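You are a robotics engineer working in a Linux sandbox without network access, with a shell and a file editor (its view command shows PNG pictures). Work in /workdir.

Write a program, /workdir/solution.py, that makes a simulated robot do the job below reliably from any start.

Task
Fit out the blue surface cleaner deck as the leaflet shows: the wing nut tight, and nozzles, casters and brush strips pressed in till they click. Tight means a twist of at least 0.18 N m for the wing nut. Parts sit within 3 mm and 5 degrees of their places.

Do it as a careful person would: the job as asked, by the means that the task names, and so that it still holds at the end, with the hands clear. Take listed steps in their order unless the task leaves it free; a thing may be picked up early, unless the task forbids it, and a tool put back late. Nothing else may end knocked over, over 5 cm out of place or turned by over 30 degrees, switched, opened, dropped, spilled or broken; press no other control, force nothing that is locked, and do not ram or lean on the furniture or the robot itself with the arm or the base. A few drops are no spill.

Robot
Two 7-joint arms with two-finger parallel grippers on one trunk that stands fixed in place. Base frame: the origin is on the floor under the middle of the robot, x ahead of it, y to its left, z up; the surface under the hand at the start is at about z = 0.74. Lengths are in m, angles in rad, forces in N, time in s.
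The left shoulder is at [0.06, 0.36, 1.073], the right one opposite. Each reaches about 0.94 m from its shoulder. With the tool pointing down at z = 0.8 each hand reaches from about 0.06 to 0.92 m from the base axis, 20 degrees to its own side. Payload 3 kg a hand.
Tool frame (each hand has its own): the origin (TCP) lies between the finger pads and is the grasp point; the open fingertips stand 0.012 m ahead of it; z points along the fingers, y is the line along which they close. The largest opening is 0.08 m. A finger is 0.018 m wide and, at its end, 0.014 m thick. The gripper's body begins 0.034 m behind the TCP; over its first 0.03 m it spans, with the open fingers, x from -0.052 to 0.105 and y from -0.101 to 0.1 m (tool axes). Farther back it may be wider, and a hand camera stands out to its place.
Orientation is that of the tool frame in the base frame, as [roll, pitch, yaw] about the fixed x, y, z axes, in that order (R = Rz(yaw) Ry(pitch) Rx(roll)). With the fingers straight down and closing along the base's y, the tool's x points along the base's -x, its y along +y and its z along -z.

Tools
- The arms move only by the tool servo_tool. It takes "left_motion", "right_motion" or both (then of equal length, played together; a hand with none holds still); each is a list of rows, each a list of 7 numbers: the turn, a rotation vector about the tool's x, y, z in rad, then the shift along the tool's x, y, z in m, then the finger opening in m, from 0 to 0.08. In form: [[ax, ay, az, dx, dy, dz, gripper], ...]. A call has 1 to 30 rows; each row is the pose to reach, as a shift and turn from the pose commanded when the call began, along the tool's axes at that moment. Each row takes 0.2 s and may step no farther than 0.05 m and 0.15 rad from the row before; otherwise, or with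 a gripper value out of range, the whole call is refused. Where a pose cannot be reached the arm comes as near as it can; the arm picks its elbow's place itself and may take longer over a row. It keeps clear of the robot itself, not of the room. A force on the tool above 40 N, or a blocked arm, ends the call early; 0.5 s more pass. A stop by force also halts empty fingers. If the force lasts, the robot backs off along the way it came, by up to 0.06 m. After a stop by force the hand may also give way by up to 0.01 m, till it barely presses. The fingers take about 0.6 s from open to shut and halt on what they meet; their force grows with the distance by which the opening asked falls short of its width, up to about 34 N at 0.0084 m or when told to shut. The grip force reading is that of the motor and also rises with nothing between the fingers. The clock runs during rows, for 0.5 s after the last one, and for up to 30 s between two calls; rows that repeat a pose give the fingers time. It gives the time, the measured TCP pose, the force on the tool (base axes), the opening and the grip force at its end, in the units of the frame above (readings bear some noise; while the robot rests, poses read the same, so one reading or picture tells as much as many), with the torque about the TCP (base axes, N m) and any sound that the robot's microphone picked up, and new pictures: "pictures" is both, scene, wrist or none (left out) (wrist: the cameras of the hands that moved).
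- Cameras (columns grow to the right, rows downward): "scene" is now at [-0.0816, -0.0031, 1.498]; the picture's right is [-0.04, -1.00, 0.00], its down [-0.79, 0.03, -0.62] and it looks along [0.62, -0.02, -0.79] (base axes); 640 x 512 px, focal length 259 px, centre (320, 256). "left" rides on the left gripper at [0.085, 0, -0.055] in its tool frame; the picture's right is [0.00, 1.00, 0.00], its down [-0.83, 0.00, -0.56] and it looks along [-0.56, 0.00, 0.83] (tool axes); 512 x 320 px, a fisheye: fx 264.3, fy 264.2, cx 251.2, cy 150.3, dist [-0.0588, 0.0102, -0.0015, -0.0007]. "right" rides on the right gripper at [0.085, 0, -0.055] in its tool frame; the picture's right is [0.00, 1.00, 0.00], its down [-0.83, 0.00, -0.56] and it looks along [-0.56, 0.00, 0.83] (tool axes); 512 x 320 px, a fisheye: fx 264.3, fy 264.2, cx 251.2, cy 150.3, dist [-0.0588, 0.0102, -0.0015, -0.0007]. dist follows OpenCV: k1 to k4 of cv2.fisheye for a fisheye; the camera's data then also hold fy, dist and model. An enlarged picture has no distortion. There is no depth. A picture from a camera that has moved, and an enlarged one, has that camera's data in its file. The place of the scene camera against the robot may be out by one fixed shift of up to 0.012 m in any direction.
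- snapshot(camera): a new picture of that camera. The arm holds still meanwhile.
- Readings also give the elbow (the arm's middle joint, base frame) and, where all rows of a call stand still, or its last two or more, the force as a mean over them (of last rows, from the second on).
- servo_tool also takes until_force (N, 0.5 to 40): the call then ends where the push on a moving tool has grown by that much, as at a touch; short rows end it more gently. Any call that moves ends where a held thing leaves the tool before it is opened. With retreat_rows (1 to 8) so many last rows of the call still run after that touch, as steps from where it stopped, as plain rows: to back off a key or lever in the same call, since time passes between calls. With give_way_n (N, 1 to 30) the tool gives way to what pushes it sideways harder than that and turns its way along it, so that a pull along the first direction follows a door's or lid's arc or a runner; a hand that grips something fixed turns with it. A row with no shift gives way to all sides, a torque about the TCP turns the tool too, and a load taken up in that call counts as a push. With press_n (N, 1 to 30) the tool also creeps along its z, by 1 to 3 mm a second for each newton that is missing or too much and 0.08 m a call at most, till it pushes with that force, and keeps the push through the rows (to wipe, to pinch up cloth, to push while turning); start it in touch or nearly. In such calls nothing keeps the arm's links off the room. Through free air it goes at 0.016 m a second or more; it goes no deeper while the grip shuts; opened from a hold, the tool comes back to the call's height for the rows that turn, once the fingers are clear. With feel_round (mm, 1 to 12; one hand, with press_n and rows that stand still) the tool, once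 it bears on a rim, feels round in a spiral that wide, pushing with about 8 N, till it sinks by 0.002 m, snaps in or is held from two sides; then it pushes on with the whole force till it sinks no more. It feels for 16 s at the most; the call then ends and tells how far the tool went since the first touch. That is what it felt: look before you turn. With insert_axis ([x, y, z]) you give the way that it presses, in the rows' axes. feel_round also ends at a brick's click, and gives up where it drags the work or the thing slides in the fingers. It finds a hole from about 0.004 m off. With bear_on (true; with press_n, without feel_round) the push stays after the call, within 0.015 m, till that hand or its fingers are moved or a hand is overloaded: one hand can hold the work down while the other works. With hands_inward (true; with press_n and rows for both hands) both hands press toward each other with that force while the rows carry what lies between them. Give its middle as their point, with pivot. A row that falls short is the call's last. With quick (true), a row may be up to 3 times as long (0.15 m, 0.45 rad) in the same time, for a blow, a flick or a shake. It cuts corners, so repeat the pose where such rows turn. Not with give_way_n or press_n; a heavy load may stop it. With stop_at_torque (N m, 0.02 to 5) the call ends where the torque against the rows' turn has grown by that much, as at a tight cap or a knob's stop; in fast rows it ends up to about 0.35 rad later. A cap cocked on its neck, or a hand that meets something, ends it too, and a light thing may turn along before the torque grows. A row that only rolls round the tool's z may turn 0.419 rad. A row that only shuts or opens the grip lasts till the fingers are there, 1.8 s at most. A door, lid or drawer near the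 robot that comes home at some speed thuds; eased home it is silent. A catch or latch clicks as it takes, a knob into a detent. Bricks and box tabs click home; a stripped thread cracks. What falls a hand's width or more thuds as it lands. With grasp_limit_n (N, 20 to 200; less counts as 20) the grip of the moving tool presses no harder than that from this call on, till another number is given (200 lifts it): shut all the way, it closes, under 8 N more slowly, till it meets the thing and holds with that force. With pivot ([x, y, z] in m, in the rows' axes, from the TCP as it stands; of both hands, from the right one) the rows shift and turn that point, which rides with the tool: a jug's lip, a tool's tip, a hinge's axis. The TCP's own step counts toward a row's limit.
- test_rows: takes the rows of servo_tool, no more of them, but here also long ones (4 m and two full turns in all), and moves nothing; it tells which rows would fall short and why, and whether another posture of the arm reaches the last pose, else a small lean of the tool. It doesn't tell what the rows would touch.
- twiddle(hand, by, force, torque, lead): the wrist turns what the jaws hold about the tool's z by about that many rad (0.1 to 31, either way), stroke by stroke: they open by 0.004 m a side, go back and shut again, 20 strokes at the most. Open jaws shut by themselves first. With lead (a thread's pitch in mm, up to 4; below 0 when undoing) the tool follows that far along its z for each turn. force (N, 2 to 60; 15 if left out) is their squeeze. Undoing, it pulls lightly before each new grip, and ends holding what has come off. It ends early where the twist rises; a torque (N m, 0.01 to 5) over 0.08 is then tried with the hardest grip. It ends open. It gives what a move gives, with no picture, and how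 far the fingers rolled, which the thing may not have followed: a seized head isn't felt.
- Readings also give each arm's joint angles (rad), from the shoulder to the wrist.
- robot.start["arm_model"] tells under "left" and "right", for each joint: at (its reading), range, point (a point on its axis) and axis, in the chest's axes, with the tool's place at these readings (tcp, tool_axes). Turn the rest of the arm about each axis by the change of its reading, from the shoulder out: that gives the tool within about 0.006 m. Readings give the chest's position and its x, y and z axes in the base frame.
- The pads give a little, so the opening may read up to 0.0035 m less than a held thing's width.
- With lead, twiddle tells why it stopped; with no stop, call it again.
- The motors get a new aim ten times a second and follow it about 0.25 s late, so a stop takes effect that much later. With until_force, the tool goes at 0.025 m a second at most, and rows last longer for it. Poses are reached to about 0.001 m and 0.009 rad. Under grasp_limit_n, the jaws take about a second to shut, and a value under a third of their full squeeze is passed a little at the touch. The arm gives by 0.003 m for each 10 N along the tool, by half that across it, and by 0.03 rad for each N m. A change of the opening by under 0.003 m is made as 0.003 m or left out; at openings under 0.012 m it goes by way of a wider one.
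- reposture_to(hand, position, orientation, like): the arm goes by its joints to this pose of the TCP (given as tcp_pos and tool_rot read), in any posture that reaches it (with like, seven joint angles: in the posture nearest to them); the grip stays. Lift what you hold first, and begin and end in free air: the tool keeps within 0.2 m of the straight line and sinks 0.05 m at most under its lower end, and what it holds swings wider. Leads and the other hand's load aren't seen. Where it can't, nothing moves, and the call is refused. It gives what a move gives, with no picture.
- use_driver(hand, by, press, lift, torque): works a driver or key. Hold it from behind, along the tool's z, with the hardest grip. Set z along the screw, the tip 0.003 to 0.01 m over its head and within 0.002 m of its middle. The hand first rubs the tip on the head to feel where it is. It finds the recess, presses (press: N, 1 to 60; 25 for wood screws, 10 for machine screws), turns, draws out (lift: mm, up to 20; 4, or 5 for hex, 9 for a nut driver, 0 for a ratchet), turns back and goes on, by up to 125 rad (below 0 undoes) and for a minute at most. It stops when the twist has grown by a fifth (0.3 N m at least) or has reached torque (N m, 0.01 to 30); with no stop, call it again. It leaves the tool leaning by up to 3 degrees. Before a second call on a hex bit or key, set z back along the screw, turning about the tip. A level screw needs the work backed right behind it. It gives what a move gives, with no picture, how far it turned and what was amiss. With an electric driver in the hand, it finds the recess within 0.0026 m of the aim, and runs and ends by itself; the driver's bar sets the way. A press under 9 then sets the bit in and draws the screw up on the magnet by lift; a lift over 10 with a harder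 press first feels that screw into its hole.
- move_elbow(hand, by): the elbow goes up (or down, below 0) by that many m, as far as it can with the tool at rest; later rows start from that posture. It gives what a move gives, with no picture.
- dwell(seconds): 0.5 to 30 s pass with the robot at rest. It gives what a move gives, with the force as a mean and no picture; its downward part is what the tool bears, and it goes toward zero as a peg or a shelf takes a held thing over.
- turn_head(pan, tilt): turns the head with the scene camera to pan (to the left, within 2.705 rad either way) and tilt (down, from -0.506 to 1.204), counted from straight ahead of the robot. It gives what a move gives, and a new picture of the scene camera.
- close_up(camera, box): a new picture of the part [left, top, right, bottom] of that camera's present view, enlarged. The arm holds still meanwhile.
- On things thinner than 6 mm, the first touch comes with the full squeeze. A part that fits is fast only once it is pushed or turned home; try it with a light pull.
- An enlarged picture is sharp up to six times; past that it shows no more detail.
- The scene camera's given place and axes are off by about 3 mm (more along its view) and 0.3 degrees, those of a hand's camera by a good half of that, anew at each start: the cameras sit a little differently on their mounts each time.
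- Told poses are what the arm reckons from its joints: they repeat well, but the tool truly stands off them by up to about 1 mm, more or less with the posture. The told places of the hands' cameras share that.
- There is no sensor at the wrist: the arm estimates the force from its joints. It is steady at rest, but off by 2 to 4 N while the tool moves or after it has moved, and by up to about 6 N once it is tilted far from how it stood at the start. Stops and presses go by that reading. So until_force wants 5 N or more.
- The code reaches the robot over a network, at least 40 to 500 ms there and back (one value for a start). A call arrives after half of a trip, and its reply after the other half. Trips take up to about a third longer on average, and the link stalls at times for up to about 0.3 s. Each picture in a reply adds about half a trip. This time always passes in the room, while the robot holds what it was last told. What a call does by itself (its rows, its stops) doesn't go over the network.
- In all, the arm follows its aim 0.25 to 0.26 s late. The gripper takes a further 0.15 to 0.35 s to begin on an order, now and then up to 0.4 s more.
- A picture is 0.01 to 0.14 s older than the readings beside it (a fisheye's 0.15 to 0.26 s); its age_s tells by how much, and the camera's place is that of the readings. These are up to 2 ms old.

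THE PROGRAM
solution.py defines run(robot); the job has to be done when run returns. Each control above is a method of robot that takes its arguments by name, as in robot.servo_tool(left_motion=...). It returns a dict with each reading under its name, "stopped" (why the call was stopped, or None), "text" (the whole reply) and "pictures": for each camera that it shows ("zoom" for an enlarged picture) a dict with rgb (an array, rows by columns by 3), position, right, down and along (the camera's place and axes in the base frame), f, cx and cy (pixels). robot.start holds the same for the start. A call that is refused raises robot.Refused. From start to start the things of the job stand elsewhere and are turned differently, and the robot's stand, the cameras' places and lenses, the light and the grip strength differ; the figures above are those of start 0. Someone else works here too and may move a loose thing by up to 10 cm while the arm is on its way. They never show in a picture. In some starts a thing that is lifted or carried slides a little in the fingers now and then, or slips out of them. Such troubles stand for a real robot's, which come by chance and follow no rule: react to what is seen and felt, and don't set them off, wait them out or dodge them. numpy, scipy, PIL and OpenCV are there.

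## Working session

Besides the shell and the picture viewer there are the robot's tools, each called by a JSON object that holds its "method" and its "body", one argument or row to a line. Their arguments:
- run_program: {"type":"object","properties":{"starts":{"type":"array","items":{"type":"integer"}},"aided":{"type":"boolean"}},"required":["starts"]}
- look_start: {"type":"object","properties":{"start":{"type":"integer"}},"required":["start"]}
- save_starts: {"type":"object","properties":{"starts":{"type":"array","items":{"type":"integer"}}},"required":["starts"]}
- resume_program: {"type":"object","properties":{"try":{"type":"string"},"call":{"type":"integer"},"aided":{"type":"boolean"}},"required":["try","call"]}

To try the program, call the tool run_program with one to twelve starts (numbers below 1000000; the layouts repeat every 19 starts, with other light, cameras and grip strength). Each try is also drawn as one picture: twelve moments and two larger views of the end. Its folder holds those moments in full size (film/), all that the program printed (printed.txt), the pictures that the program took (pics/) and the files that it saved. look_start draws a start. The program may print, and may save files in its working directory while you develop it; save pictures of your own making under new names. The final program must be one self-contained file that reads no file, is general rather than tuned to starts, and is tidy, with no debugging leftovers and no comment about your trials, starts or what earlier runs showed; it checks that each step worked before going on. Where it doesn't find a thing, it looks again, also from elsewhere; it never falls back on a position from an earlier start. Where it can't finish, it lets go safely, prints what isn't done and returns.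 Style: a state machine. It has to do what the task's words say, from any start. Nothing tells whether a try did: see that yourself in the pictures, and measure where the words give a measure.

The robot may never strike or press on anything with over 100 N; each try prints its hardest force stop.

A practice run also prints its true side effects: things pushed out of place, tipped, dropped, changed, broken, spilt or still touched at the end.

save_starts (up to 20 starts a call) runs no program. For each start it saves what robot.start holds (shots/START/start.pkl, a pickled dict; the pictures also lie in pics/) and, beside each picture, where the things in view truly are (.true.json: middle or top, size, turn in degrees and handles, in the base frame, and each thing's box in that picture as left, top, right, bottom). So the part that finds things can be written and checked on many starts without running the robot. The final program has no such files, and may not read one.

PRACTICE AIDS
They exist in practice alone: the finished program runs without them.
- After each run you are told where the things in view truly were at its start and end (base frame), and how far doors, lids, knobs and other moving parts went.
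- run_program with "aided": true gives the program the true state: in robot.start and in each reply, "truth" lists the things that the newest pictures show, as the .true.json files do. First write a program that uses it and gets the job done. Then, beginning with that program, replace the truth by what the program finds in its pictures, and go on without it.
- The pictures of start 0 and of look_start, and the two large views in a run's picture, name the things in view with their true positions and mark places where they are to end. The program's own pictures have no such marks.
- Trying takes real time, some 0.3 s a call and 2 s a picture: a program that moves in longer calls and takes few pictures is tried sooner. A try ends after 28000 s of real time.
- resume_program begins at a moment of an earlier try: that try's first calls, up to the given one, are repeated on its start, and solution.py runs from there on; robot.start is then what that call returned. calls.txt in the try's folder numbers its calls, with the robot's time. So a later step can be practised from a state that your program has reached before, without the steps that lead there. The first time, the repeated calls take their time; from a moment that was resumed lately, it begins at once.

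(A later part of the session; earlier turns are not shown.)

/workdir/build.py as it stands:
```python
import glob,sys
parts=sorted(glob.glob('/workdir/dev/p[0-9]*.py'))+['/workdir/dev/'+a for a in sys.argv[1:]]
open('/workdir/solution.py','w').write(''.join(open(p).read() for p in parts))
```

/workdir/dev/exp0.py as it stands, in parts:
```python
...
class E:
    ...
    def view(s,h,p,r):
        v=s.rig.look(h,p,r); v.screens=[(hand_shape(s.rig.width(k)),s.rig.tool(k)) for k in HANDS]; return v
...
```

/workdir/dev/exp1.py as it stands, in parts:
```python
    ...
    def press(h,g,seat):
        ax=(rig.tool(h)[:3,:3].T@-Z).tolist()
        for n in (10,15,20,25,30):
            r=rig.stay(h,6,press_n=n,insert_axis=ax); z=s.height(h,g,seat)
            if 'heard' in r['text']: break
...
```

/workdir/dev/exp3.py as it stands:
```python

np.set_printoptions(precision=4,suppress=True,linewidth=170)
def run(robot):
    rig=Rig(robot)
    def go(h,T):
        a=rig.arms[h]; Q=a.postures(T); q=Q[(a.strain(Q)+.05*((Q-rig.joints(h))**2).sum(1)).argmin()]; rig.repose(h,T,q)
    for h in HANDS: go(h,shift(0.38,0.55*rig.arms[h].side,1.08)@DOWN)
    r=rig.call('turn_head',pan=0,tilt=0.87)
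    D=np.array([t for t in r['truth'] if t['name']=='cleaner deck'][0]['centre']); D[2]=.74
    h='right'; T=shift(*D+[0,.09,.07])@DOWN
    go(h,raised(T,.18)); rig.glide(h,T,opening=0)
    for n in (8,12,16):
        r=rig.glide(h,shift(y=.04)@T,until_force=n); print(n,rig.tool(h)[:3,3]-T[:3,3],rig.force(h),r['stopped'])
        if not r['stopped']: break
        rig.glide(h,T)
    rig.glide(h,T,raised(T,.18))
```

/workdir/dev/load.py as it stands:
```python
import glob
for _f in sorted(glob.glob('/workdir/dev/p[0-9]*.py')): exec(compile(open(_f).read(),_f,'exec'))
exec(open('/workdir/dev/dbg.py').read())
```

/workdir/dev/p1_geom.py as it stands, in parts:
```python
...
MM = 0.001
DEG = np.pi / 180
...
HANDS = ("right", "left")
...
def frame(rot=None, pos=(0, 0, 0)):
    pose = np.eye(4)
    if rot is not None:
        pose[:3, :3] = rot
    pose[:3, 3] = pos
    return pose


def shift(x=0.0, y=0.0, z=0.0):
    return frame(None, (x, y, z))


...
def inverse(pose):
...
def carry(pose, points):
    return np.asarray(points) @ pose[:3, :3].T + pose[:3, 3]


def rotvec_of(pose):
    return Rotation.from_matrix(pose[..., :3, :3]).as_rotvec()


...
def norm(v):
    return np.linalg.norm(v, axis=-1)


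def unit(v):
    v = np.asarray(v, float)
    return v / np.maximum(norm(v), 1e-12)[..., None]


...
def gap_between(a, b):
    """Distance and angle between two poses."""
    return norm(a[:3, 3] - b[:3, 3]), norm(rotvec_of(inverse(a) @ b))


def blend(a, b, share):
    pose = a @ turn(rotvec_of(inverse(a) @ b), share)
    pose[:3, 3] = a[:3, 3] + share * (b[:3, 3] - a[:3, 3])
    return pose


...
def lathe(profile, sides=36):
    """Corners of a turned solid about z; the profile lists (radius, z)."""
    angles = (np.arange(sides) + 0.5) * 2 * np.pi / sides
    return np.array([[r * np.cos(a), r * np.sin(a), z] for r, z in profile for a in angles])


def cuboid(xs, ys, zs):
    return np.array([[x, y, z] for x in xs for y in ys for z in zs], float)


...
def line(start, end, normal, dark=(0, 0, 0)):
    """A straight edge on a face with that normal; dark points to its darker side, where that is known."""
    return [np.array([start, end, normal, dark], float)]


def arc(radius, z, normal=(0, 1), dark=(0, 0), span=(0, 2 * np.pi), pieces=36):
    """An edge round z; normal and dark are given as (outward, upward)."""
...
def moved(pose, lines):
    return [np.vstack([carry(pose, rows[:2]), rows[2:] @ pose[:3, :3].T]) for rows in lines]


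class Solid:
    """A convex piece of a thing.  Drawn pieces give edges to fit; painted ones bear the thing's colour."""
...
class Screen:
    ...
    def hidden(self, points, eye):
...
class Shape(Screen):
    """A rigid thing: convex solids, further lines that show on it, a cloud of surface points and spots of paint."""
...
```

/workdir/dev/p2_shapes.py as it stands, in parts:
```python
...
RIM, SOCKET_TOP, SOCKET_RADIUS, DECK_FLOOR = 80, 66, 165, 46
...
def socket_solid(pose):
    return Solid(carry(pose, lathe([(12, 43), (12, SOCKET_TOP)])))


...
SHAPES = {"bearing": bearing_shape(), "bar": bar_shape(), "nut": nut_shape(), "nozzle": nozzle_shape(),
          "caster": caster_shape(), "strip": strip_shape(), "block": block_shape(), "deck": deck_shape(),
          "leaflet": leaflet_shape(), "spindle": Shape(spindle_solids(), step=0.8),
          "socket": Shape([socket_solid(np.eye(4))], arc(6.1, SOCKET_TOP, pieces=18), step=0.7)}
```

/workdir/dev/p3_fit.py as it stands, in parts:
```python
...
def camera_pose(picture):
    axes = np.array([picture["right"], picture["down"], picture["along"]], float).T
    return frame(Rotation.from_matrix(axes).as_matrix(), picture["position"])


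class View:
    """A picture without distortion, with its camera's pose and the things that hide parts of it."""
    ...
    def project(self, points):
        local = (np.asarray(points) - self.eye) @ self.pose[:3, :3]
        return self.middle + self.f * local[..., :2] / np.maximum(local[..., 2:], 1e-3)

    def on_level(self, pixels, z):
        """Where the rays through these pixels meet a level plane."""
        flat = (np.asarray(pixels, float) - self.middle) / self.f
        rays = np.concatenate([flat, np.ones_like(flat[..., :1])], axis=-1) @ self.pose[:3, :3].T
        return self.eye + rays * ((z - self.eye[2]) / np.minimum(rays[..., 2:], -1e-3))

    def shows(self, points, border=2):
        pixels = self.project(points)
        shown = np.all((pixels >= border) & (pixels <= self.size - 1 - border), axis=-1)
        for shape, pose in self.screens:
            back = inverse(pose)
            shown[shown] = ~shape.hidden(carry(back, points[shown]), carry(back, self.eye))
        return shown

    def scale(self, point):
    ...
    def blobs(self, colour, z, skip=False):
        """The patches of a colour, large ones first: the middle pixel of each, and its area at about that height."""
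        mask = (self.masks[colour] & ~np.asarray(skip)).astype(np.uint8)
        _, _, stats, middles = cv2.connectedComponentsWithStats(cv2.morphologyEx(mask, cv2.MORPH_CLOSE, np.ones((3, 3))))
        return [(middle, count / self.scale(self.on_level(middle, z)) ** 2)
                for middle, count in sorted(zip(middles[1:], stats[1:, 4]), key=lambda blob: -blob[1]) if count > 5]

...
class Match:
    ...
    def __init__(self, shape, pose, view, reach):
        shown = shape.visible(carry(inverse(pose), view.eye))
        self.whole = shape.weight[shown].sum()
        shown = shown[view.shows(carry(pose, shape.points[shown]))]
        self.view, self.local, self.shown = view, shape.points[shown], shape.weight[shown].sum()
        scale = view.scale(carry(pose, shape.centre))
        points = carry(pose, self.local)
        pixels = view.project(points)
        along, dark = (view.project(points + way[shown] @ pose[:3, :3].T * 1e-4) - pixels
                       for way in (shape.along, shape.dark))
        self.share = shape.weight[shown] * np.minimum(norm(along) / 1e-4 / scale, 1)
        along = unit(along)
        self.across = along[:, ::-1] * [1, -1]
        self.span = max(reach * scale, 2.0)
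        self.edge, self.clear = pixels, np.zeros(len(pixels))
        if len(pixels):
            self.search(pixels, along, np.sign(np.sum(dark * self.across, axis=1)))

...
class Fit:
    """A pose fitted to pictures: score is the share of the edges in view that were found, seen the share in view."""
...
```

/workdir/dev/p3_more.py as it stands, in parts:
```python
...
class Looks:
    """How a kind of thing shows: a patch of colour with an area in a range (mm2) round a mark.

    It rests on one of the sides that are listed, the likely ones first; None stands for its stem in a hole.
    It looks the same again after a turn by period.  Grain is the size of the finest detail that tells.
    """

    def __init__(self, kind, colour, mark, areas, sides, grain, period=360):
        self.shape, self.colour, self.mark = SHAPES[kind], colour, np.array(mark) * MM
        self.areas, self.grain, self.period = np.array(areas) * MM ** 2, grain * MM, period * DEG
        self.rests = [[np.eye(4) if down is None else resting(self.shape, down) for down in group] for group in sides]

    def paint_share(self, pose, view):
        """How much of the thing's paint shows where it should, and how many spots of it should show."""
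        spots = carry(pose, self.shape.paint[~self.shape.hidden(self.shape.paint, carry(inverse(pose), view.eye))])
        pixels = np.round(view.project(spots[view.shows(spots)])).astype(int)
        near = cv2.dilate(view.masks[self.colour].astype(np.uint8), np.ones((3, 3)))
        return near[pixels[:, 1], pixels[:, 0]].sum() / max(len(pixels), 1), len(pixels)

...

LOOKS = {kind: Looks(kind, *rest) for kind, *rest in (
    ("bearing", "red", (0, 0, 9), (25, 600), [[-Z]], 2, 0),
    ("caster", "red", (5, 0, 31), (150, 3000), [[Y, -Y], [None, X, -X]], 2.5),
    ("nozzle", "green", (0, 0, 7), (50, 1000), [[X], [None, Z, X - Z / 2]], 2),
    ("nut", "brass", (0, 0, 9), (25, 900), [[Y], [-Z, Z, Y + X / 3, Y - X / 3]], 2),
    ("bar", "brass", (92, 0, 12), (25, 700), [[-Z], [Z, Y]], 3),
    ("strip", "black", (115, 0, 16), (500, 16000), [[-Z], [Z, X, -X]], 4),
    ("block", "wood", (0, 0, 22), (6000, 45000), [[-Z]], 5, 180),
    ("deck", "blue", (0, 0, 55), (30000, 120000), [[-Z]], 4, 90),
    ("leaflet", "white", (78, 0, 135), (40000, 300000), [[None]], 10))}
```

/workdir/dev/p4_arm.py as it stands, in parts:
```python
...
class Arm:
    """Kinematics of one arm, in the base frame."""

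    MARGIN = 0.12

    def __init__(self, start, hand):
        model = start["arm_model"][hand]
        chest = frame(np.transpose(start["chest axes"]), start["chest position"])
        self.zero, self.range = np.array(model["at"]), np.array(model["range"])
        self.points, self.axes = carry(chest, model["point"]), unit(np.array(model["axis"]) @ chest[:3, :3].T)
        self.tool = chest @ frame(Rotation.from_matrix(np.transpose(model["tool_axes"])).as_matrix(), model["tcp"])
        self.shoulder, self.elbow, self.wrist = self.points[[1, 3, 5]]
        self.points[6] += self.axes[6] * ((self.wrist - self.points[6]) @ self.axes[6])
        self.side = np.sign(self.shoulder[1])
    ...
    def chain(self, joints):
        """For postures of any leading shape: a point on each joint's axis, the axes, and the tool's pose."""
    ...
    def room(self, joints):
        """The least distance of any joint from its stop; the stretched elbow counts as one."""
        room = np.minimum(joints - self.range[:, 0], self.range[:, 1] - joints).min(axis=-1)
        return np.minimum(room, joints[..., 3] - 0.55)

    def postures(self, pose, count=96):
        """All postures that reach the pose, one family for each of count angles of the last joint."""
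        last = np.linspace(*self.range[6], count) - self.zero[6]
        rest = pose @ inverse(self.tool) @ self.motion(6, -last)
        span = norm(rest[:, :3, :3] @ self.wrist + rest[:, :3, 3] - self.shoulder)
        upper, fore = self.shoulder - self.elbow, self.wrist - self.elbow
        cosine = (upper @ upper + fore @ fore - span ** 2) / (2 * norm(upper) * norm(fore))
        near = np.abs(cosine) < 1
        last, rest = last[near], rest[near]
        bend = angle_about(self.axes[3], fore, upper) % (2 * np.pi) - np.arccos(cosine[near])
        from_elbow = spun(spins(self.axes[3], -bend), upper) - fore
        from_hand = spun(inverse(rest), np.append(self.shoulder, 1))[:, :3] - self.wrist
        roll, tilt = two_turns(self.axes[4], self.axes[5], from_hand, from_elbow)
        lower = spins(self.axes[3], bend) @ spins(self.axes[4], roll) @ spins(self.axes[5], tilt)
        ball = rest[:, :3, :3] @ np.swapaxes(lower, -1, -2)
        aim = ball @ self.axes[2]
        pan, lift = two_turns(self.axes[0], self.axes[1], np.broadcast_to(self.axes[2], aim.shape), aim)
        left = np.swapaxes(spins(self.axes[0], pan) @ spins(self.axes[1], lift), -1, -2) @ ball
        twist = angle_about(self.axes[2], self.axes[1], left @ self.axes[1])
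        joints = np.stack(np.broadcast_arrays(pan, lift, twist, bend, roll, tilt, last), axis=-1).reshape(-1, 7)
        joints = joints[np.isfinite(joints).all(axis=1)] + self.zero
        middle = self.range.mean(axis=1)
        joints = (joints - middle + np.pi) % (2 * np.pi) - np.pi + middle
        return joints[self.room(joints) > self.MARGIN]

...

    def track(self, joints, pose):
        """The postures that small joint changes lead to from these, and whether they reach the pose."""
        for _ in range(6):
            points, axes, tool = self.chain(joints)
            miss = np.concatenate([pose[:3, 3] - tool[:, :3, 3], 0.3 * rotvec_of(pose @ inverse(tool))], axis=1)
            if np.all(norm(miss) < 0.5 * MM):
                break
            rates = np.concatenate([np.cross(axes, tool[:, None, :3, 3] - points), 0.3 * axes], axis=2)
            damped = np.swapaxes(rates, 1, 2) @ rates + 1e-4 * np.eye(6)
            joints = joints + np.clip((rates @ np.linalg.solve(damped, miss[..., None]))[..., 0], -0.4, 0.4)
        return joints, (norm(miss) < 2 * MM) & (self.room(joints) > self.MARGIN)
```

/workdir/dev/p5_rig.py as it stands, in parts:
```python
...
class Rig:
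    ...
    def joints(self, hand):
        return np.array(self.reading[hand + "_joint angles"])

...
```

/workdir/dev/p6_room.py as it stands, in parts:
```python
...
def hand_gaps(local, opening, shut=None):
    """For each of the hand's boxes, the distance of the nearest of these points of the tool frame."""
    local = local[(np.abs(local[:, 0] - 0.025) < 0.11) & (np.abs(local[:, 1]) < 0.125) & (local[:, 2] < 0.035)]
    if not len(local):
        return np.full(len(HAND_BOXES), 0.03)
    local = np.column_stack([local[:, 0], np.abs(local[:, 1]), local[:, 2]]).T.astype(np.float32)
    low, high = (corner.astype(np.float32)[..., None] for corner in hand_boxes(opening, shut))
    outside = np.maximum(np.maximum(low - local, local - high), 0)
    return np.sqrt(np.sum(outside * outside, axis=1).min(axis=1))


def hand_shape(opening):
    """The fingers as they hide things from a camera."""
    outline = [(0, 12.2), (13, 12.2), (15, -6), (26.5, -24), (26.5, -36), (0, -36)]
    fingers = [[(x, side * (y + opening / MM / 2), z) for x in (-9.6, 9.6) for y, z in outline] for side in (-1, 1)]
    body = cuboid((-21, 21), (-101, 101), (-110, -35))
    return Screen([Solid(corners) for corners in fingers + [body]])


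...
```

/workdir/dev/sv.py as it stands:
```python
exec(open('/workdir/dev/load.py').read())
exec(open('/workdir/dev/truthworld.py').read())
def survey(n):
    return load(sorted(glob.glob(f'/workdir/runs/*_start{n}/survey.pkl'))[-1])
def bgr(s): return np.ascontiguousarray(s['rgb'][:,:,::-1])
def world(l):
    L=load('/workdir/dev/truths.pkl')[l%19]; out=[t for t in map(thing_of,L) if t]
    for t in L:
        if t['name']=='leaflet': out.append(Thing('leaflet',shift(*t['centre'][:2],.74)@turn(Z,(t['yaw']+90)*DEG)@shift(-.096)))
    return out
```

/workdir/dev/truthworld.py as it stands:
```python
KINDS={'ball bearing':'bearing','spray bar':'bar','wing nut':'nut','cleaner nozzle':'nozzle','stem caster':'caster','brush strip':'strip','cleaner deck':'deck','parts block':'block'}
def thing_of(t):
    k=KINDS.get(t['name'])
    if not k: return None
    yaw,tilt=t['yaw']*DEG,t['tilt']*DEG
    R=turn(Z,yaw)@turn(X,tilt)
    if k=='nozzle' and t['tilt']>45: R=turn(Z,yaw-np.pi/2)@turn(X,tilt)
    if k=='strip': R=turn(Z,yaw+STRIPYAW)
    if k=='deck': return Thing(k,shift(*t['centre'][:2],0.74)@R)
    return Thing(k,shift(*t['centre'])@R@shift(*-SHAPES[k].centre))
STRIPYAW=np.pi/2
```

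{"method": "run_program", "body": {
  "starts": [17],
  "aided": true
}}

```text
start 17: the program crashed; ended at 6 s after 3 calls; force stops 0; side effects: none; picture: runs/025_start17/film.png
truly, at the start (base frame, m): ball bearing middle [0.505, -0.174, 0.744], turned -45.0 degrees; spray bar middle [0.59, -0.475, 0.749], turned 140.0 degrees; wing nut middle [0.371, -0.302, 0.747], turned 88.0 degrees; cleaner nozzle middle [0.365, -0.388, 0.75], turned -91.0 degrees; cleaner nozzle middle [0.447, -0.241, 0.75], turned 142.0 degrees; stem caster middle [0.333, -0.048, 0.753], turned -106.0 degrees; stem caster middle [0.694, -0.163, 0.753], turned -3.0 degrees; stem caster middle [0.337, -0.142, 0.753], turned 162.0 degrees; stem caster middle [0.747, -0.343, 0.753], turned 129.0 degrees; brush strip middle [0.527, 0.13, 0.758], turned -8.0 degrees; brush strip middle [0.55, 0.382, 0.758], turned 169.0 degrees; brush strip middle [0.387, 0.203, 0.758], turned -93.0 degrees; brush strip middle [0.63, 0.229, 0.758], turned 173.0 degrees; parts block middle [0.545, -0.325, 0.751], turned -90.0 degrees; cleaner deck middle [0.515, -0.07, 0.79], turned -90.0 degrees; leaflet middle [0.852, 0.029, 0.873], turned -88.0 degrees
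truly, at the end (base frame, m): ball bearing middle [0.505, -0.174, 0.744], turned -45.0 degrees; spray bar middle [0.59, -0.475, 0.749], turned 140.0 degrees; wing nut middle [0.371, -0.302, 0.747], turned 88.0 degrees; cleaner nozzle middle [0.365, -0.388, 0.75], turned -91.0 degrees; cleaner nozzle middle [0.447, -0.241, 0.75], turned 142.0 degrees; stem caster middle [0.333, -0.048, 0.753], turned -106.0 degrees; stem caster middle [0.694, -0.163, 0.753], turned -3.0 degrees; stem caster middle [0.337, -0.142, 0.753], turned 162.0 degrees; stem caster middle [0.747, -0.343, 0.753], turned 129.0 degrees; brush strip middle [0.527, 0.13, 0.758], turned -8.0 degrees; brush strip middle [0.55, 0.382, 0.758], turned 169.0 degrees; brush strip middle [0.387, 0.203, 0.758], turned -93.0 degrees; brush strip middle [0.63, 0.229, 0.758], turned 173.0 degrees; pressure knob middle [0.54, 0.63, 0.825], turned -90.0 degrees; new piston middle [0.48, 0.465, 0.772], turned -90.0 degrees; piston collar middle [0.48, 0.465, 0.747], turned -90.0 degrees
Traceback (most recent call last):
  File "solution.py", line 1233, in run
    D=np.array([t for t in r['truth'] if t['name']=='cleaner deck'][0]['centre']); D[2]=.74
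               ~~~~~~~~~~~~~~~~~~~~~~~~~~~~~~~~~~~~~~~~~~~~~~~~~~~~^^^
IndexError: list index out of range
```

```bash
cd /workdir/dev; sed -i "s/D=np.array(\[t for t in r\['truth'\].*/D=np.array([.515,-.07,.74])/" exp3.py; cd ..; python build.py exp3.py
```

```text
(no output)
```

{"method": "run_program", "body": {
  "starts": [17],
  "aided": true
}}

```text
start 17: the program ran to its end; ended at 24 s after 12 calls; force stops 0; side effects: none; picture: runs/026_start17/film.png
truly, at the start (base frame, m): ball bearing middle [0.505, -0.174, 0.744], turned -45.0 degrees; spray bar middle [0.59, -0.475, 0.749], turned 140.0 degrees; wing nut middle [0.371, -0.302, 0.747], turned 88.0 degrees; cleaner nozzle middle [0.365, -0.388, 0.75], turned -91.0 degrees; cleaner nozzle middle [0.447, -0.241, 0.75], turned 142.0 degrees; stem caster middle [0.333, -0.048, 0.753], turned -106.0 degrees; stem caster middle [0.694, -0.163, 0.753], turned -3.0 degrees; stem caster middle [0.337, -0.142, 0.753], turned 162.0 degrees; stem caster middle [0.747, -0.343, 0.753], turned 129.0 degrees; brush strip middle [0.527, 0.13, 0.758], turned -8.0 degrees; brush strip middle [0.55, 0.382, 0.758], turned 169.0 degrees; brush strip middle [0.387, 0.203, 0.758], turned -93.0 degrees; brush strip middle [0.63, 0.229, 0.758], turned 173.0 degrees; parts block middle [0.545, -0.325, 0.751], turned -90.0 degrees; cleaner deck middle [0.515, -0.07, 0.79], turned -90.0 degrees; leaflet middle [0.852, 0.029, 0.873], turned -88.0 degrees
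truly, at the end (base frame, m): spray bar middle [0.59, -0.475, 0.749], turned 140.0 degrees; wing nut middle [0.371, -0.302, 0.747], turned 88.0 degrees; cleaner nozzle middle [0.365, -0.388, 0.75], turned -91.0 degrees; cleaner nozzle middle [0.447, -0.241, 0.75], turned 142.0 degrees; stem caster middle [0.333, -0.048, 0.753], turned -106.0 degrees; stem caster middle [0.694, -0.163, 0.753], turned -3.0 degrees; stem caster middle [0.337, -0.142, 0.753], turned 162.0 degrees; stem caster middle [0.747, -0.343, 0.753], turned 129.0 degrees; brush strip middle [0.527, 0.13, 0.758], turned -8.0 degrees; brush strip middle [0.55, 0.382, 0.758], turned 169.0 degrees; brush strip middle [0.387, 0.203, 0.758], turned -93.0 degrees; brush strip middle [0.63, 0.229, 0.758], turned 173.0 degrees; cleaner deck middle [0.515, -0.069, 0.79], turned -90.0 degrees; pressure knob middle [0.54, 0.63, 0.825], turned -90.0 degrees; new piston middle [0.48, 0.465, 0.772], turned -90.0 degrees; piston collar middle [0.48, 0.465, 0.747], turned -90.0 degrees
8 [-0.0002  0.013   0.0007] [-0.9 -4.1  1.8] stopped in row 1 (right hand): the force on the tool changed by as much as was asked; the commanded pose now lies on the row's line, as far along as the tool got
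12 [-0.0002  0.0127  0.    ] [-2.1 -4.   4. ] stopped in row 1 (right hand): the force on the tool changed by as much as was asked; the commanded pose now lies on the row's line, as far along as the tool got
16 [-0.0004  0.0125 -0.0005] [ 0.2 -2.1 -0.4] stopped in row 2 (right hand): the force on the tool changed by as much as was asked; the commanded pose now lies on the row's line, as far along as the tool got
```

```bash
cd /workdir/dev; mkdir -p old; cp p*.py old/; python - <<'E'
import re
def sub(f,a,b,n=1):
    s=open(f).read(); assert s.count(a)>=1,(f,a); open(f,'w').write(s.replace(a,b) if n==0 else s.replace(a,b,n))
# arm: margin as an argument
sub('p4_arm.py','''    MARGIN = 0.12

''','')
sub('p4_arm.py','def postures(self, pose, count=96):','def postures(self, pose, margin=0.12, count=96):')
sub('p4_arm.py','return joints[self.room(joints) > self.MARGIN]','return joints[self.room(joints) > margin]')
sub('p4_arm.py','def track(self, joints, pose):','def track(self, joints, pose, margin=0.12):')
sub('p4_arm.py','(self.room(joints) > self.MARGIN)','(self.room(joints) > margin)')
# views: a thing does not screen itself
sub('p3_fit.py','''    def shows(self, points, border=2):
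        pixels = self.project(points)
        shown = np.all((pixels >= border) & (pixels <= self.size - 1 - border), axis=-1)
        for shape, pose in self.screens:
            back = inverse(pose)
            shown[shown] = ~shape.hidden(carry(back, points[shown]), carry(back, self.eye))
        return shown
''','''    def shows(self, points, owner=None):
        """Which points are in the picture and hidden by nothing, leaving aside the shape that they belong to."""
        pixels = self.project(points)
        shown = np.all((pixels >= 2) & (pixels <= self.size - 3), axis=-1)
        for shape, pose in self.screens:
            if shape is not owner:
                back = inverse(pose)
                shown[shown] = ~shape.hidden(carry(back, points[shown]), carry(back, self.eye))
        return shown
''')
sub('p3_fit.py','shown = shown[view.shows(carry(pose, shape.points[shown]))]','shown = shown[view.shows(carry(pose, shape.points[shown]), shape)]')
sub('p3_more.py','spots[view.shows(spots)]','spots[view.shows(spots, self.shape)]')
sub('p3_more.py','''    It looks the same again after a turn by period.  Grain is the size of the finest detail that tells.
    """

    def __init__(self, kind, colour, mark, areas, sides, grain, period=360):
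        self.shape, self.colour, self.mark = SHAPES[kind], colour, np.array(mark) * MM
''','''    It looks the same again after a turn by period.  Grain is the size of the finest detail that tells,
    and least is the merit from which on a fit counts.
    """

    def __init__(self, kind, colour, mark, areas, sides, grain, least, period=360):
        self.shape, self.colour, self.mark, self.least = SHAPES[kind], colour, np.array(mark) * MM, least
''')
s=open('p3_more.py').read(); s=s[:s.index('LOOKS = ')]+'''LOOKS = {kind: Looks(kind, *rest) for kind, *rest in (
    ("bearing", "red", (0, 0, 9), (25, 600), [[-Z]], 2, 0.38, 0),
    ("caster", "red", (5, 0, 31), (150, 3000), [[Y, -Y], [None, X, -X]], 2.5, 0.39),
    ("nozzle", "green", (0, 0, 7), (50, 1000), [[X], [None, Z, X - Z / 2]], 2, 0.39),
    ("nut", "brass", (0, 0, 9), (25, 900), [[Y], [-Z, Z, Y + X / 3, Y - X / 3]], 2, 0.39),
    ("bar", "brass", (92, 0, 12), (25, 700), [[-Z], [Z, Y]], 3, 0.31),
    ("strip", "black", (115, 0, 16), (500, 16000), [[-Z], [Z, X, -X]], 4, 0.75),
    ("block", "wood", (0, 0, 22), (6000, 45000), [[-Z]], 5, 0.5, 180),
    ("deck", "blue", (0, 0, 55), (30000, 120000), [[-Z]], 4, 0.3, 90),
    ("leaflet", "white", (78, 0, 135), (40000, 300000), [[None]], 10, 0.6))}
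'''; open('p3_more.py','w').write(s)
sub('p2_shapes.py','''          "socket": Shape([socket_solid(np.eye(4))], arc(6.1, SOCKET_TOP, pieces=18), step=0.7)}''',
'''          "socket": Shape([socket_solid(np.eye(4))], arc(6.1, SOCKET_TOP, pieces=18), step=0.7),
          "bar end": Shape([Solid(lathe([(9.5, 0.5), (9.5, 18)]))], arc(6.1, 18, pieces=18), step=0.7),
          "clutter": Shape([Solid(lathe([(25, 0), (25, 70)]))], step=8, spacing=4)}''')
# signed gaps
sub('p6_room.py','''    """For each of the hand's boxes, the distance of the nearest of these points of the tool frame."""''','''    """For each of the hand's boxes, the distance of the nearest of these points of the tool frame; inside, below 0."""''')
sub('p6_room.py','''    outside = np.maximum(np.maximum(low - local, local - high), 0)
    return np.sqrt(np.sum(outside * outside, axis=1).min(axis=1))''','''    low[3:, 1] = -1
    beyond = np.maximum(low - local, local - high)
    outside = np.maximum(beyond, 0)
    return (np.sqrt(np.sum(outside * outside, axis=1)) + np.minimum(beyond.max(axis=1), 0)).min(axis=1)''')
E
python - <<'E'
exec(open('/workdir/dev/sv.py').read())
# do the plain scene pictures give the deck and the leaflets as blobs?
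for n in range(190,209):
    S=survey(n); W=world(n); s=S['shots'][0]; v=View(s,s['pose']); out=[]
    for kind in ('deck','leaflet'):
        L=LOOKS[kind]; z=.74+L.mark[2]; T=[t for t in W if t.kind==kind][0]; m=carry(T.pose,L.mark)
        out.append([((v.on_level(p,z)-m)[:2].round(2).tolist(),round(a*1e3)) for p,a in v.blobs(L.colour,z) if a>L.areas[0]/3])
    print(n,*out)
E
```

```text
190 [([-0.0, 0.0], 53)] [([-0.43, 0.45], 629), ([-0.76, -0.48], 211), ([-0.9, 0.48], 161), ([1.17, 2.25], 592), ([-0.09, 1.2], 145), ([0.35, 1.42], 162), ([0.37, -1.34], 133), ([0.88, -2.0], 156), ([1.34, 1.85], 74)]
191 [([-0.0, -0.0], 57)] [([-0.45, 0.37], 659), ([-0.66, -0.5], 130), ([0.47, 1.24], 100), ([0.46, -1.39], 97), ([1.38, 1.88], 91), ([0.85, 1.68], 35)]
192 [([-0.01, 0.0], 55)] [([-0.62, 0.44], 173), ([-0.77, -0.4], 128), ([-0.0, 0.64], 150), ([0.03, -0.0], 117), ([-0.86, 0.42], 40), ([-0.11, 0.92], 47), ([0.37, -1.21], 51), ([0.34, 1.27], 30)]
193 [([-0.02, 0.0], 53)] [([-0.79, -0.31], 133), ([-0.79, 0.54], 134), ([-0.52, 0.41], 115), ([0.03, 0.72], 153), ([0.02, 0.0], 109), ([-0.13, 0.99], 42), ([0.33, -1.12], 43), ([0.34, 1.35], 29)]
194 [([-0.01, 0.0], 52)] [([-0.2, 0.51], 790), ([-0.93, -0.52], 225), ([-0.84, 0.41], 207), ([-1.05, 0.4], 131), ([0.18, -1.41], 139), ([0.66, -1.99], 99), ([1.72, 2.5], 112), ([1.59, 1.81], 71)]
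195 [([-0.01, -0.01], 54)] [([-0.28, 0.18], 213), ([-0.63, 0.56], 75), ([0.05, 0.68], 167), ([-0.62, -0.43], 73), ([-0.81, -0.23], 28), ([-0.81, 0.53], 29), ([-0.81, 0.39], 14), ([-0.5, 0.72], 24), ([0.39, 1.3], 63), ([0.44, -1.2], 51), ([1.49, 1.84], 24)]
196 [([0.01, 0.0], 54)] [([-0.21, 0.65], 510), ([-0.84, -0.53], 177), ([-0.74, 0.48], 134), ([-0.96, 0.34], 93), ([0.05, 0.01], 124), ([-0.78, -0.0], 16), ([0.38, -1.4], 57), ([1.52, 1.85], 73)]
197 [([-0.01, 0.01], 55)] [([-0.4, 0.38], 507), ([-0.86, 0.48], 87), ([-0.63, -0.53], 74), ([-0.83, -0.32], 33), ([-0.84, 0.29], 28), ([0.41, -1.39], 124), ([0.4, 1.35], 114), ([0.01, 1.19], 34), ([0.84, 1.87], 79), ([0.89, -1.95], 76), ([1.27, 1.94], 86)]
198 [([-0.01, -0.0], 52)] [([-0.16, 0.58], 1017), ([-0.9, -0.53], 308), ([-0.8, 0.57], 189), ([-1.0, 0.43], 141), ([0.25, -1.41], 143), ([0.75, -2.02], 136), ([1.43, 1.82], 78), ([-0.18, -1.25], 20)]
199 [([-0.01, 0.01], 54)] [([-0.37, 0.36], 550), ([-0.73, -0.5], 164), ([-0.84, 0.37], 97), ([0.36, -1.33], 104), ([0.42, 1.29], 92), ([0.08, 1.16], 38), ([1.38, 1.93], 72), ([0.76, -1.82], 37), ([0.79, 1.73], 34)]
200 [([-0.01, -0.0], 54)] [([-0.52, 0.27], 591), ([-0.92, 0.64], 111), ([-0.94, -0.4], 58), ([0.53, 1.76], 396), ([-0.87, -0.16], 36), ([-0.87, 0.44], 27), ([0.36, -1.25], 148), ([0.88, -1.89], 140), ([1.28, 1.95], 64)]
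201 [([-0.01, -0.0], 52)] [([-0.32, 0.4], 510), ([-0.83, -0.43], 171), ([-0.94, 0.43], 90), ([-0.75, 0.55], 109), ([0.3, -1.27], 92), ([-0.1, 1.15], 41), ([0.7, 1.75], 55), ([1.29, 1.9], 66), ([-0.03, -1.13], 14)]
202 [([-0.02, 0.01], 53)] [([-0.67, -0.47], 67), ([0.01, 0.0], 112), ([0.0, 0.66], 147), ([-0.67, 0.49], 61), ([-0.84, -0.3], 18), ([-0.55, 0.2], 17), ([-0.84, 0.46], 18), ([0.36, -1.21], 44), ([0.34, 1.21], 27)]
203 [([-0.01, -0.0], 53)] [([-0.29, 0.3], 432), ([-0.79, -0.48], 137), ([-0.71, 0.45], 85), ([-0.89, 0.33], 55), ([0.34, -1.31], 65), ([0.34, 1.21], 53)]
204 [([-0.02, -0.0], 55)] [([-0.37, 0.31], 532), ([-0.6, -0.57], 100), ([-0.81, 0.43], 81), ([-0.78, -0.35], 35), ([-0.78, 0.25], 23), ([0.42, -1.39], 122), ([0.39, 1.26], 111), ([0.81, 1.76], 90), ([0.85, -1.92], 60), ([0.08, 1.17], 18), ([1.35, 1.9], 41)]
205 [([-0.0, -0.01], 52)] [([-0.29, 0.39], 527), ([-0.75, -0.5], 127), ([-0.73, 0.59], 109), ([-0.95, 0.53], 83), ([-0.92, -0.27], 31), ([-0.93, 0.34], 20), ([0.33, -1.31], 117), ([0.87, 1.95], 142), ([-0.01, 1.25], 44), ([1.35, 1.93], 74), ([0.77, -1.85], 38)]
206 [([-0.0, -0.0], 52)] [([-0.19, 0.5], 748), ([-0.78, -0.51], 147), ([-0.95, 0.46], 106), ([-0.74, 0.58], 127), ([-0.94, -0.28], 33), ([0.31, -1.31], 114), ([1.48, 1.85], 80), ([0.75, -1.85], 40)]
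207 [([-0.01, 0.01], 53)] [([-0.4, 0.43], 590), ([-0.76, -0.47], 175), ([-0.87, 0.4], 102), ([0.33, -1.3], 99), ([0.33, 1.28], 93), ([-0.92, -0.55], 17), ([-0.02, -1.17], 40), ([0.85, 1.8], 94), ([1.31, 1.81], 74), ([-0.12, -0.83], 14), ([0.72, -1.77], 30)]
208 [([-0.01, 0.01], 55)] [([-0.31, 0.33], 413), ([-0.61, -0.51], 71), ([-0.77, -0.32], 16), ([-0.77, 0.42], 18), ([0.41, -1.23], 39), ([0.44, 1.18], 25)]
```

```bash
cd /workdir/dev; cat > p5_rig.py <<'E'


# ---------------------------------------------------------------- the robot's controls, in terms of poses

OPEN = 0.08


class Setback(Exception):
    """Something went otherwise than planned."""


def fisheye_pixel(picture, local):
    """Where a hand camera shows a point that is given in its own axes."""
    off = np.arctan2(norm(local[:2]), local[2])
    bent = off * (1 + sum(k * off ** (2 * n + 2) for n, k in enumerate(picture["dist"])))
    return np.array([picture["cx"], picture["cy"]]) + picture["f"] * bent * unit(local[:2])


def pad_shape():
    """The edges of the open finger pads that face the hand camera."""
    pad = (line((8.9, 9.5, -5.7), (8.9, 9.5, 9), X, -Y) + line((8.9, 2, -6.2), (8.9, 8.5, -6.2), X, -Z)
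           + line((-8.9, 2, -6.2), (-8.9, 6.5, -6.2), -Z, X))
    lines = [edge * [1, side, 1] for edge in moved(shift(y=OPEN / MM / 2), pad) for side in (1, -1)]
    return Shape([Solid(cuboid((-9, 9), (-1, 1), (-6, 12)), drawn=False, hides=False)], lines, step=0.5)


class Load:
    """A thing in a hand: the grip, and the width that the fingers read when they took it."""

    def __init__(self, thing, grip, width):
        self.thing, self.grip, self.width = thing, grip, width


class Rig:
    def __init__(self, robot):
        self.robot, self.reading = robot, dict(robot.start)
        self.lenses = robot.start["pictures"]
        self.arms = {hand: Arm(robot.start, hand) for hand in HANDS}
        self.opening = {hand: OPEN for hand in HANDS}
        self.mount = {hand: inverse(self.tool(hand)) @ camera_pose(self.lenses[hand]) for hand in HANDS}
        self.loads, self.clicks = {}, 0

    def call(self, control, **arguments):
        reply = getattr(self.robot, control)(**arguments)
        self.reading.update(reply)
        self.clicks += any(word in line for line in reply["text"].splitlines() if "heard" in line
                           for word in ("snap", "click"))
        for hand, load in self.loads.items():
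            if self.width(hand) < min(load.width / 2, 4 * MM):
                raise Setback(f"the {load.thing.kind} has slipped out of the {hand} hand")
        return reply

    def tool(self, hand):
        return frame(Rotation.from_euler("xyz", self.reading[hand + "_tool_rot"]).as_matrix(),
                     self.reading[hand + "_tcp_pos"])

    def joints(self, hand):
        return np.array(self.reading[hand + "_joint angles"])

    def width(self, hand):
        return self.reading[hand + "_grip_width"]

    def load_pose(self, hand):
        return self.tool(hand) @ inverse(self.loads[hand].grip.pose)

    def screens(self):
        """The hands and their loads, as they hide things from a camera."""
        return ([(hand_shape(self.width(hand)), self.tool(hand)) for hand in HANDS]
                + [(load.thing.shape, self.load_pose(hand)) for hand, load in self.loads.items()])

    def play(self, hand, poses, openings=None, **options):
        """One row for each of these poses."""
        steps = inverse(self.tool(hand)) @ np.array(poses)
        openings = np.clip(np.broadcast_to(self.opening[hand] if openings is None else openings, len(steps)), 0, OPEN)
        self.opening[hand] = openings[-1]
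        rows = np.column_stack([rotvec_of(steps), steps[:, :3, 3], openings])
        return self.call("servo_tool", **{hand + "_motion": rows.tolist()}, **options)

    def glide(self, hand, *goals, step=0.04, rest=1, opening=None, **options):
        """Moves the tool along straight lines through these poses.  Only a touch that is asked for may stop it."""
        path = [self.tool(hand)]
        for goal in goals:
            start = path[-1]
            distance, angle = gap_between(start, goal)
            count = int(max(distance / step, angle / min(0.13, 8 * step))) + 1
            path += [blend(start, goal, (k + 1) / count) for k in range(count)]
        path = path[1:] + path[-1:] * rest
        for first in range(0, len(path), 30):
            if self.play(hand, path[first:first + 30], opening, **options)["stopped"]:
                break
        distance, angle = gap_between(self.tool(hand), goals[-1])
        if not options and (distance > 8 * MM or angle > 5 * DEG):
            raise Setback(f"the {hand} hand did not get where it was sent")
        return distance

    def stay(self, hand, rows=1, opening=None, **options):
        """Rows that stand still: to work the fingers, or to press."""
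        return self.play(hand, [self.tool(hand)] * rows, opening, **options)

    def swing_to(self, hand, pose, joints, most=1.5):
        """Goes to the pose by the joints, in pieces in which none of them turns by more than most."""
        start = self.joints(hand)
        count = int(np.abs(joints - start).max() / most) + 1
        for k in range(1, count + 1):
            like = start + (joints - start) * k / count
            goal = pose if k == count else self.arms[hand].chain(like)[2]
            try:
                reply = self.call("reposture_to", hand=hand, position=goal[:3, 3].tolist(), like=like.tolist(),
                                  orientation=Rotation.from_matrix(goal[:3, :3]).as_euler("xyz").tolist())
            except self.robot.Refused:
                if most > 0.5:
                    return self.swing_to(hand, pose, joints, most / 2)
                self.glide(hand, goal)
            else:
                if reply["stopped"]:
                    raise Setback(f"the {hand} arm was stopped on its way")

    def enlarge(self, camera, middle, half):
        """An enlarged part of a camera's picture."""
        size = np.array(self.lenses[camera]["rgb"].shape[1::-1])
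        half = np.minimum(half, size / 2)
        middle = np.clip(middle, half, size - half)
        box = np.round([*(middle - half), *(middle + half)]).astype(int).tolist()
        return self.call("close_up", camera=camera, box=box)["pictures"]["zoom"]

    def camera(self, hand):
        return self.tool(hand) @ self.mount[hand]

    def look(self, hand, point, radius):
        """A view of all within that radius of the point."""
        camera, lens = self.camera(hand), self.lenses[hand]
        local = carry(inverse(camera), point)
        half = np.clip(lens["f"] * np.arctan(radius / norm(local)), 30, 165)
        return View(self.enlarge(hand, fisheye_pixel(lens, local), np.array([half, 0.625 * half])), camera)

    def calibrate(self, hand):
        """Finds how the hand camera truly sits, from where it shows the open finger pads."""
        views = []
        for side in (-1, 1):
            local = carry(inverse(self.mount[hand]), [0, side * (OPEN / 2 + 4 * MM), 0])
            picture = dict(self.enlarge(hand, fisheye_pixel(self.lenses[hand], local), np.array([45, 45])))
            rgb = np.asarray(picture["rgb"], float)
            picture["rgb"] = 3 * np.minimum(rgb, 2.2 * np.percentile(rgb.mean(axis=2), 6) + 15)
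            views.append(View(picture, self.mount[hand]))
        fit = Fit(pad_shape(), np.eye(4), views, [3 * MM] * 6, (7, 4, 2, 1, 0.5))
        self.mount[hand] = inverse(fit.pose) @ self.mount[hand]
E
sed -n 1,40p ../runs/021_start3/printed.txt | cut -c1-220; cat ../runs/021_start3/calls.txt | tail -5 | cut -c1-200
python - <<'E'
exec(open('/workdir/dev/sv.py').read())
S=survey(190)
for s in S['shots'][:8]: print(s['name'],s['rgb'].shape,s['f'],s['cx'],s['cy'],s['pose'][:3,2].round(3), (inverse(s['tool']['right'])@s['pose'])[:3,2].round(3))
E
```

```text
[-0.157  0.351  0.497  2.229  1.316  1.363  1.637] [ 0.5416  1.1291  0.3898  0.7197  0.0404  0.9997 -0.9276]
1 it found no way there; nothing moved
0.9 it found no way there; nothing moved
    reposture_to left {'hand': 'left'} dt 5.8 z 0.9594 F [0.0, 0.4, -0.5] Tz -0.13 w 0.0235 33.8   []
OK 0.8 [-0.0159  0.0076  0.0317 -0.0025 -0.0355 -0.0024  0.0147]
    reposture_to left {'hand': 'left'} dt 1.7 z 0.9699 F [-1.9, 0.1, -0.6] Tz 0.03 w 0.0235 34.3   []
OK rest
    servo_tool left {} dt 1.4 z 0.8721 F [0.0, 0.4, -1.4] Tz -0.1 w 0.0235 34.3   []
(np.float64(0.0009083009519577701), np.float64(0.004432059236110633)) [ 0.534  1.262  0.415  0.737  0.014  0.864 -0.97 ]
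SEAT left tilt 28.598334648621957 x [-0.001   0.878  -0.4786]
  in hand over score 0.75 shift [-0.076   0.0275  0.0831] rot [-0.0515 -0.5735 -0.0097]
  target 0.54 [ 1.9775 -0.1481  0.2956]
    servo_tool left {} dt 2.0 z 0.8553 F [1.4, 0.6, -0.5] Tz -0.02 w 0.0235 34.4   []
   part over seat [ 0.4955  0.4058 22.2603] [-0.0005 -0.3648  0.0115]
    servo_tool left {'until_force': 7} dt 1.9 z 0.8356 F [0.1, 1.6, 0.5] Tz 0.02 w 0.0235 34.0 STOP stopped in row 2 (left hand): the force on the tool changed by as much as was asked; the commanded pose now li []
   part over seat [-0.3558  0.7283  2.5648] [0.0496 0.1509 0.0383]
    servo_tool left {'press_n': 10, 'insert_axis': [0.46797677575091534, -0.004942430189543767, 0.8837269429759393]} dt 1.9 z 0.8351 F [-2.5, 4.1, 9.2] Tz 0.06 w 0.0235 33.9   []
   part over seat [-0.2759  0.7279  2.0632] [ 0.0498 -0.0209  0.0957]
    servo_tool left {'press_n': 15, 'insert_axis': [0.46797677575091534, -0.004942430189543767, 0.8837269429759393]} dt 1.8 z 0.8347 F [-6.1, 4.5, 16.2] Tz 0.05 w 0.0235 33.9   []
   part over seat [-0.2227  0.7275  1.6622] [ 0.05   -0.1355  0.153 ]
    servo_tool left {'press_n': 20, 'insert_axis': [0.46797677575091534, -0.004942430189543767, 0.8837269429759393]} dt 1.8 z 0.8340 F [-16.5, 14.5, 21.0] Tz 0.02 w 0.0235 34.0   ['heard: snap']
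   part over seat [-0.6624  0.5816  0.9602] [-0.0505 -0.4794  0.0416]
    servo_tool left {'stop_at_torque': 0.4} dt 1.0 z 0.8339 F [-7.7, 7.6, 3.6] Tz 0.1 w 0.0235 33.6 STOP stopped in row 2 (left hand): the torque grew by the amount asked; the commanded pose is now the measured one []
   part over seat [-0.2361  0.5276  0.8598] [ 0.0514 -0.5365  0.2678]
    servo_tool left {} dt 1.7 z 0.8339 F [1.2, 0.6, -0.9] Tz 0.01 w 0.0334 0.0   []
    servo_tool left {} dt 1.6 z 0.8860 F [0.8, -1.3, -2.1] Tz -0.13 w 0.0334 0.1   []
  left at 0.78 [0.0757 0.2153 1.0827] [ 0.0056  0.003  -0.2733]
PICK strip 56 cost 0.00047483413367790565 t 0.597374677658081 0.013663291931152344
   left tilt 0.0 spot [0.128 0.    0.016] x [-0.9945 -0.1045  0.    ] open 0.024
    servo_tool left {} dt 2.4 z 0.9695 F [0.1, 0.2, 0.2] Tz -0.02 w 0.0334 0.0   []
    reposture_to left {'hand': 'left'} dt 2.8 z 0.9703 F [1.8, -0.9, -0.1] Tz -0.1 w 0.0334 0.0   []
      dq max 1.32 got-like [ 0.0194 -0.0016 -0.021  -0.0006  0.0086  0.0015 -0.0023] err (np.float64(0.0004222187956097473), np.float64(0.005651044585384285))
    servo_tool left {} dt 1.6 z 0.8239 F [0.2, -1.3, -1.6] Tz -0.07 w 0.0334 0.1   []
      hover q-like [ 0.0105  0.0012 -0.0121 -0.0014 -0.0014 -0.0006 -0.0039]
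  fit score 0.55 [0.3947 0.3652 0.1709] [ 0.0358 -0.3308  0.5021]
    servo_tool left {} dt 1.7 z 0.7841 F [-0.7, -0.7, -0.6] Tz 0.0 w 0.0244 0.1   []
    servo_tool left {'until_force': 10} dt 1.7 z 0.7645 F [-1.8, -0.7, 0.7] Tz 0.12 w 0.0244 0.0   []
      at [-0.2063  0.0013 -0.2988]
    servo_tool left {} dt 1.4 z 0.7648 F [-2.0, -1.1, 1.4] Tz 0.06 w 0.0077 33.7   []
    servo_tool left {} dt 1.7 z 0.8238 F [0.4, 0.3, 0.2] Tz 0.01 w 0.0077 33.8   []
224 479.0 s servo_tool
225 480.8 s servo_tool
226 483.1 s servo_tool
227 484.7 s servo_tool
228 484.8 s close_up
scene (512, 640, 3) 240.0 320.0 256.0 [ 0.647 -0.001 -0.763] [-0.645  0.004  0.764]
scene0 (512, 640, 3) 451.8 320.0 237.2 [ 0.647 -0.001 -0.763] [-0.645  0.004  0.764]
scene1 (512, 640, 3) 903.6 451.8 361.4 [ 0.647 -0.001 -0.763] [-0.645  0.004  0.764]
scene2 (512, 640, 3) 903.6 37.6 361.4 [ 0.647 -0.001 -0.763] [-0.645  0.004  0.764]
right0 (512, 512, 3) 317.7 256.3 256.4 [-0.    -0.002 -1.   ] [-0.564  0.003  0.826]
zoom spray bar (512, 512, 3) 740.7 571.6 -4.6 [-0.    -0.002 -1.   ] [-0.564  0.003  0.826]
zoom wing nut (512, 512, 3) 1902.6 82.0 65.2 [-0.    -0.002 -1.   ] [-0.564  0.003  0.826]
zoom cleaner nozzle (512, 512, 3) 1775.5 -304.2 133.8 [-0.    -0.002 -1.   ] [-0.564  0.003  0.826]
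```

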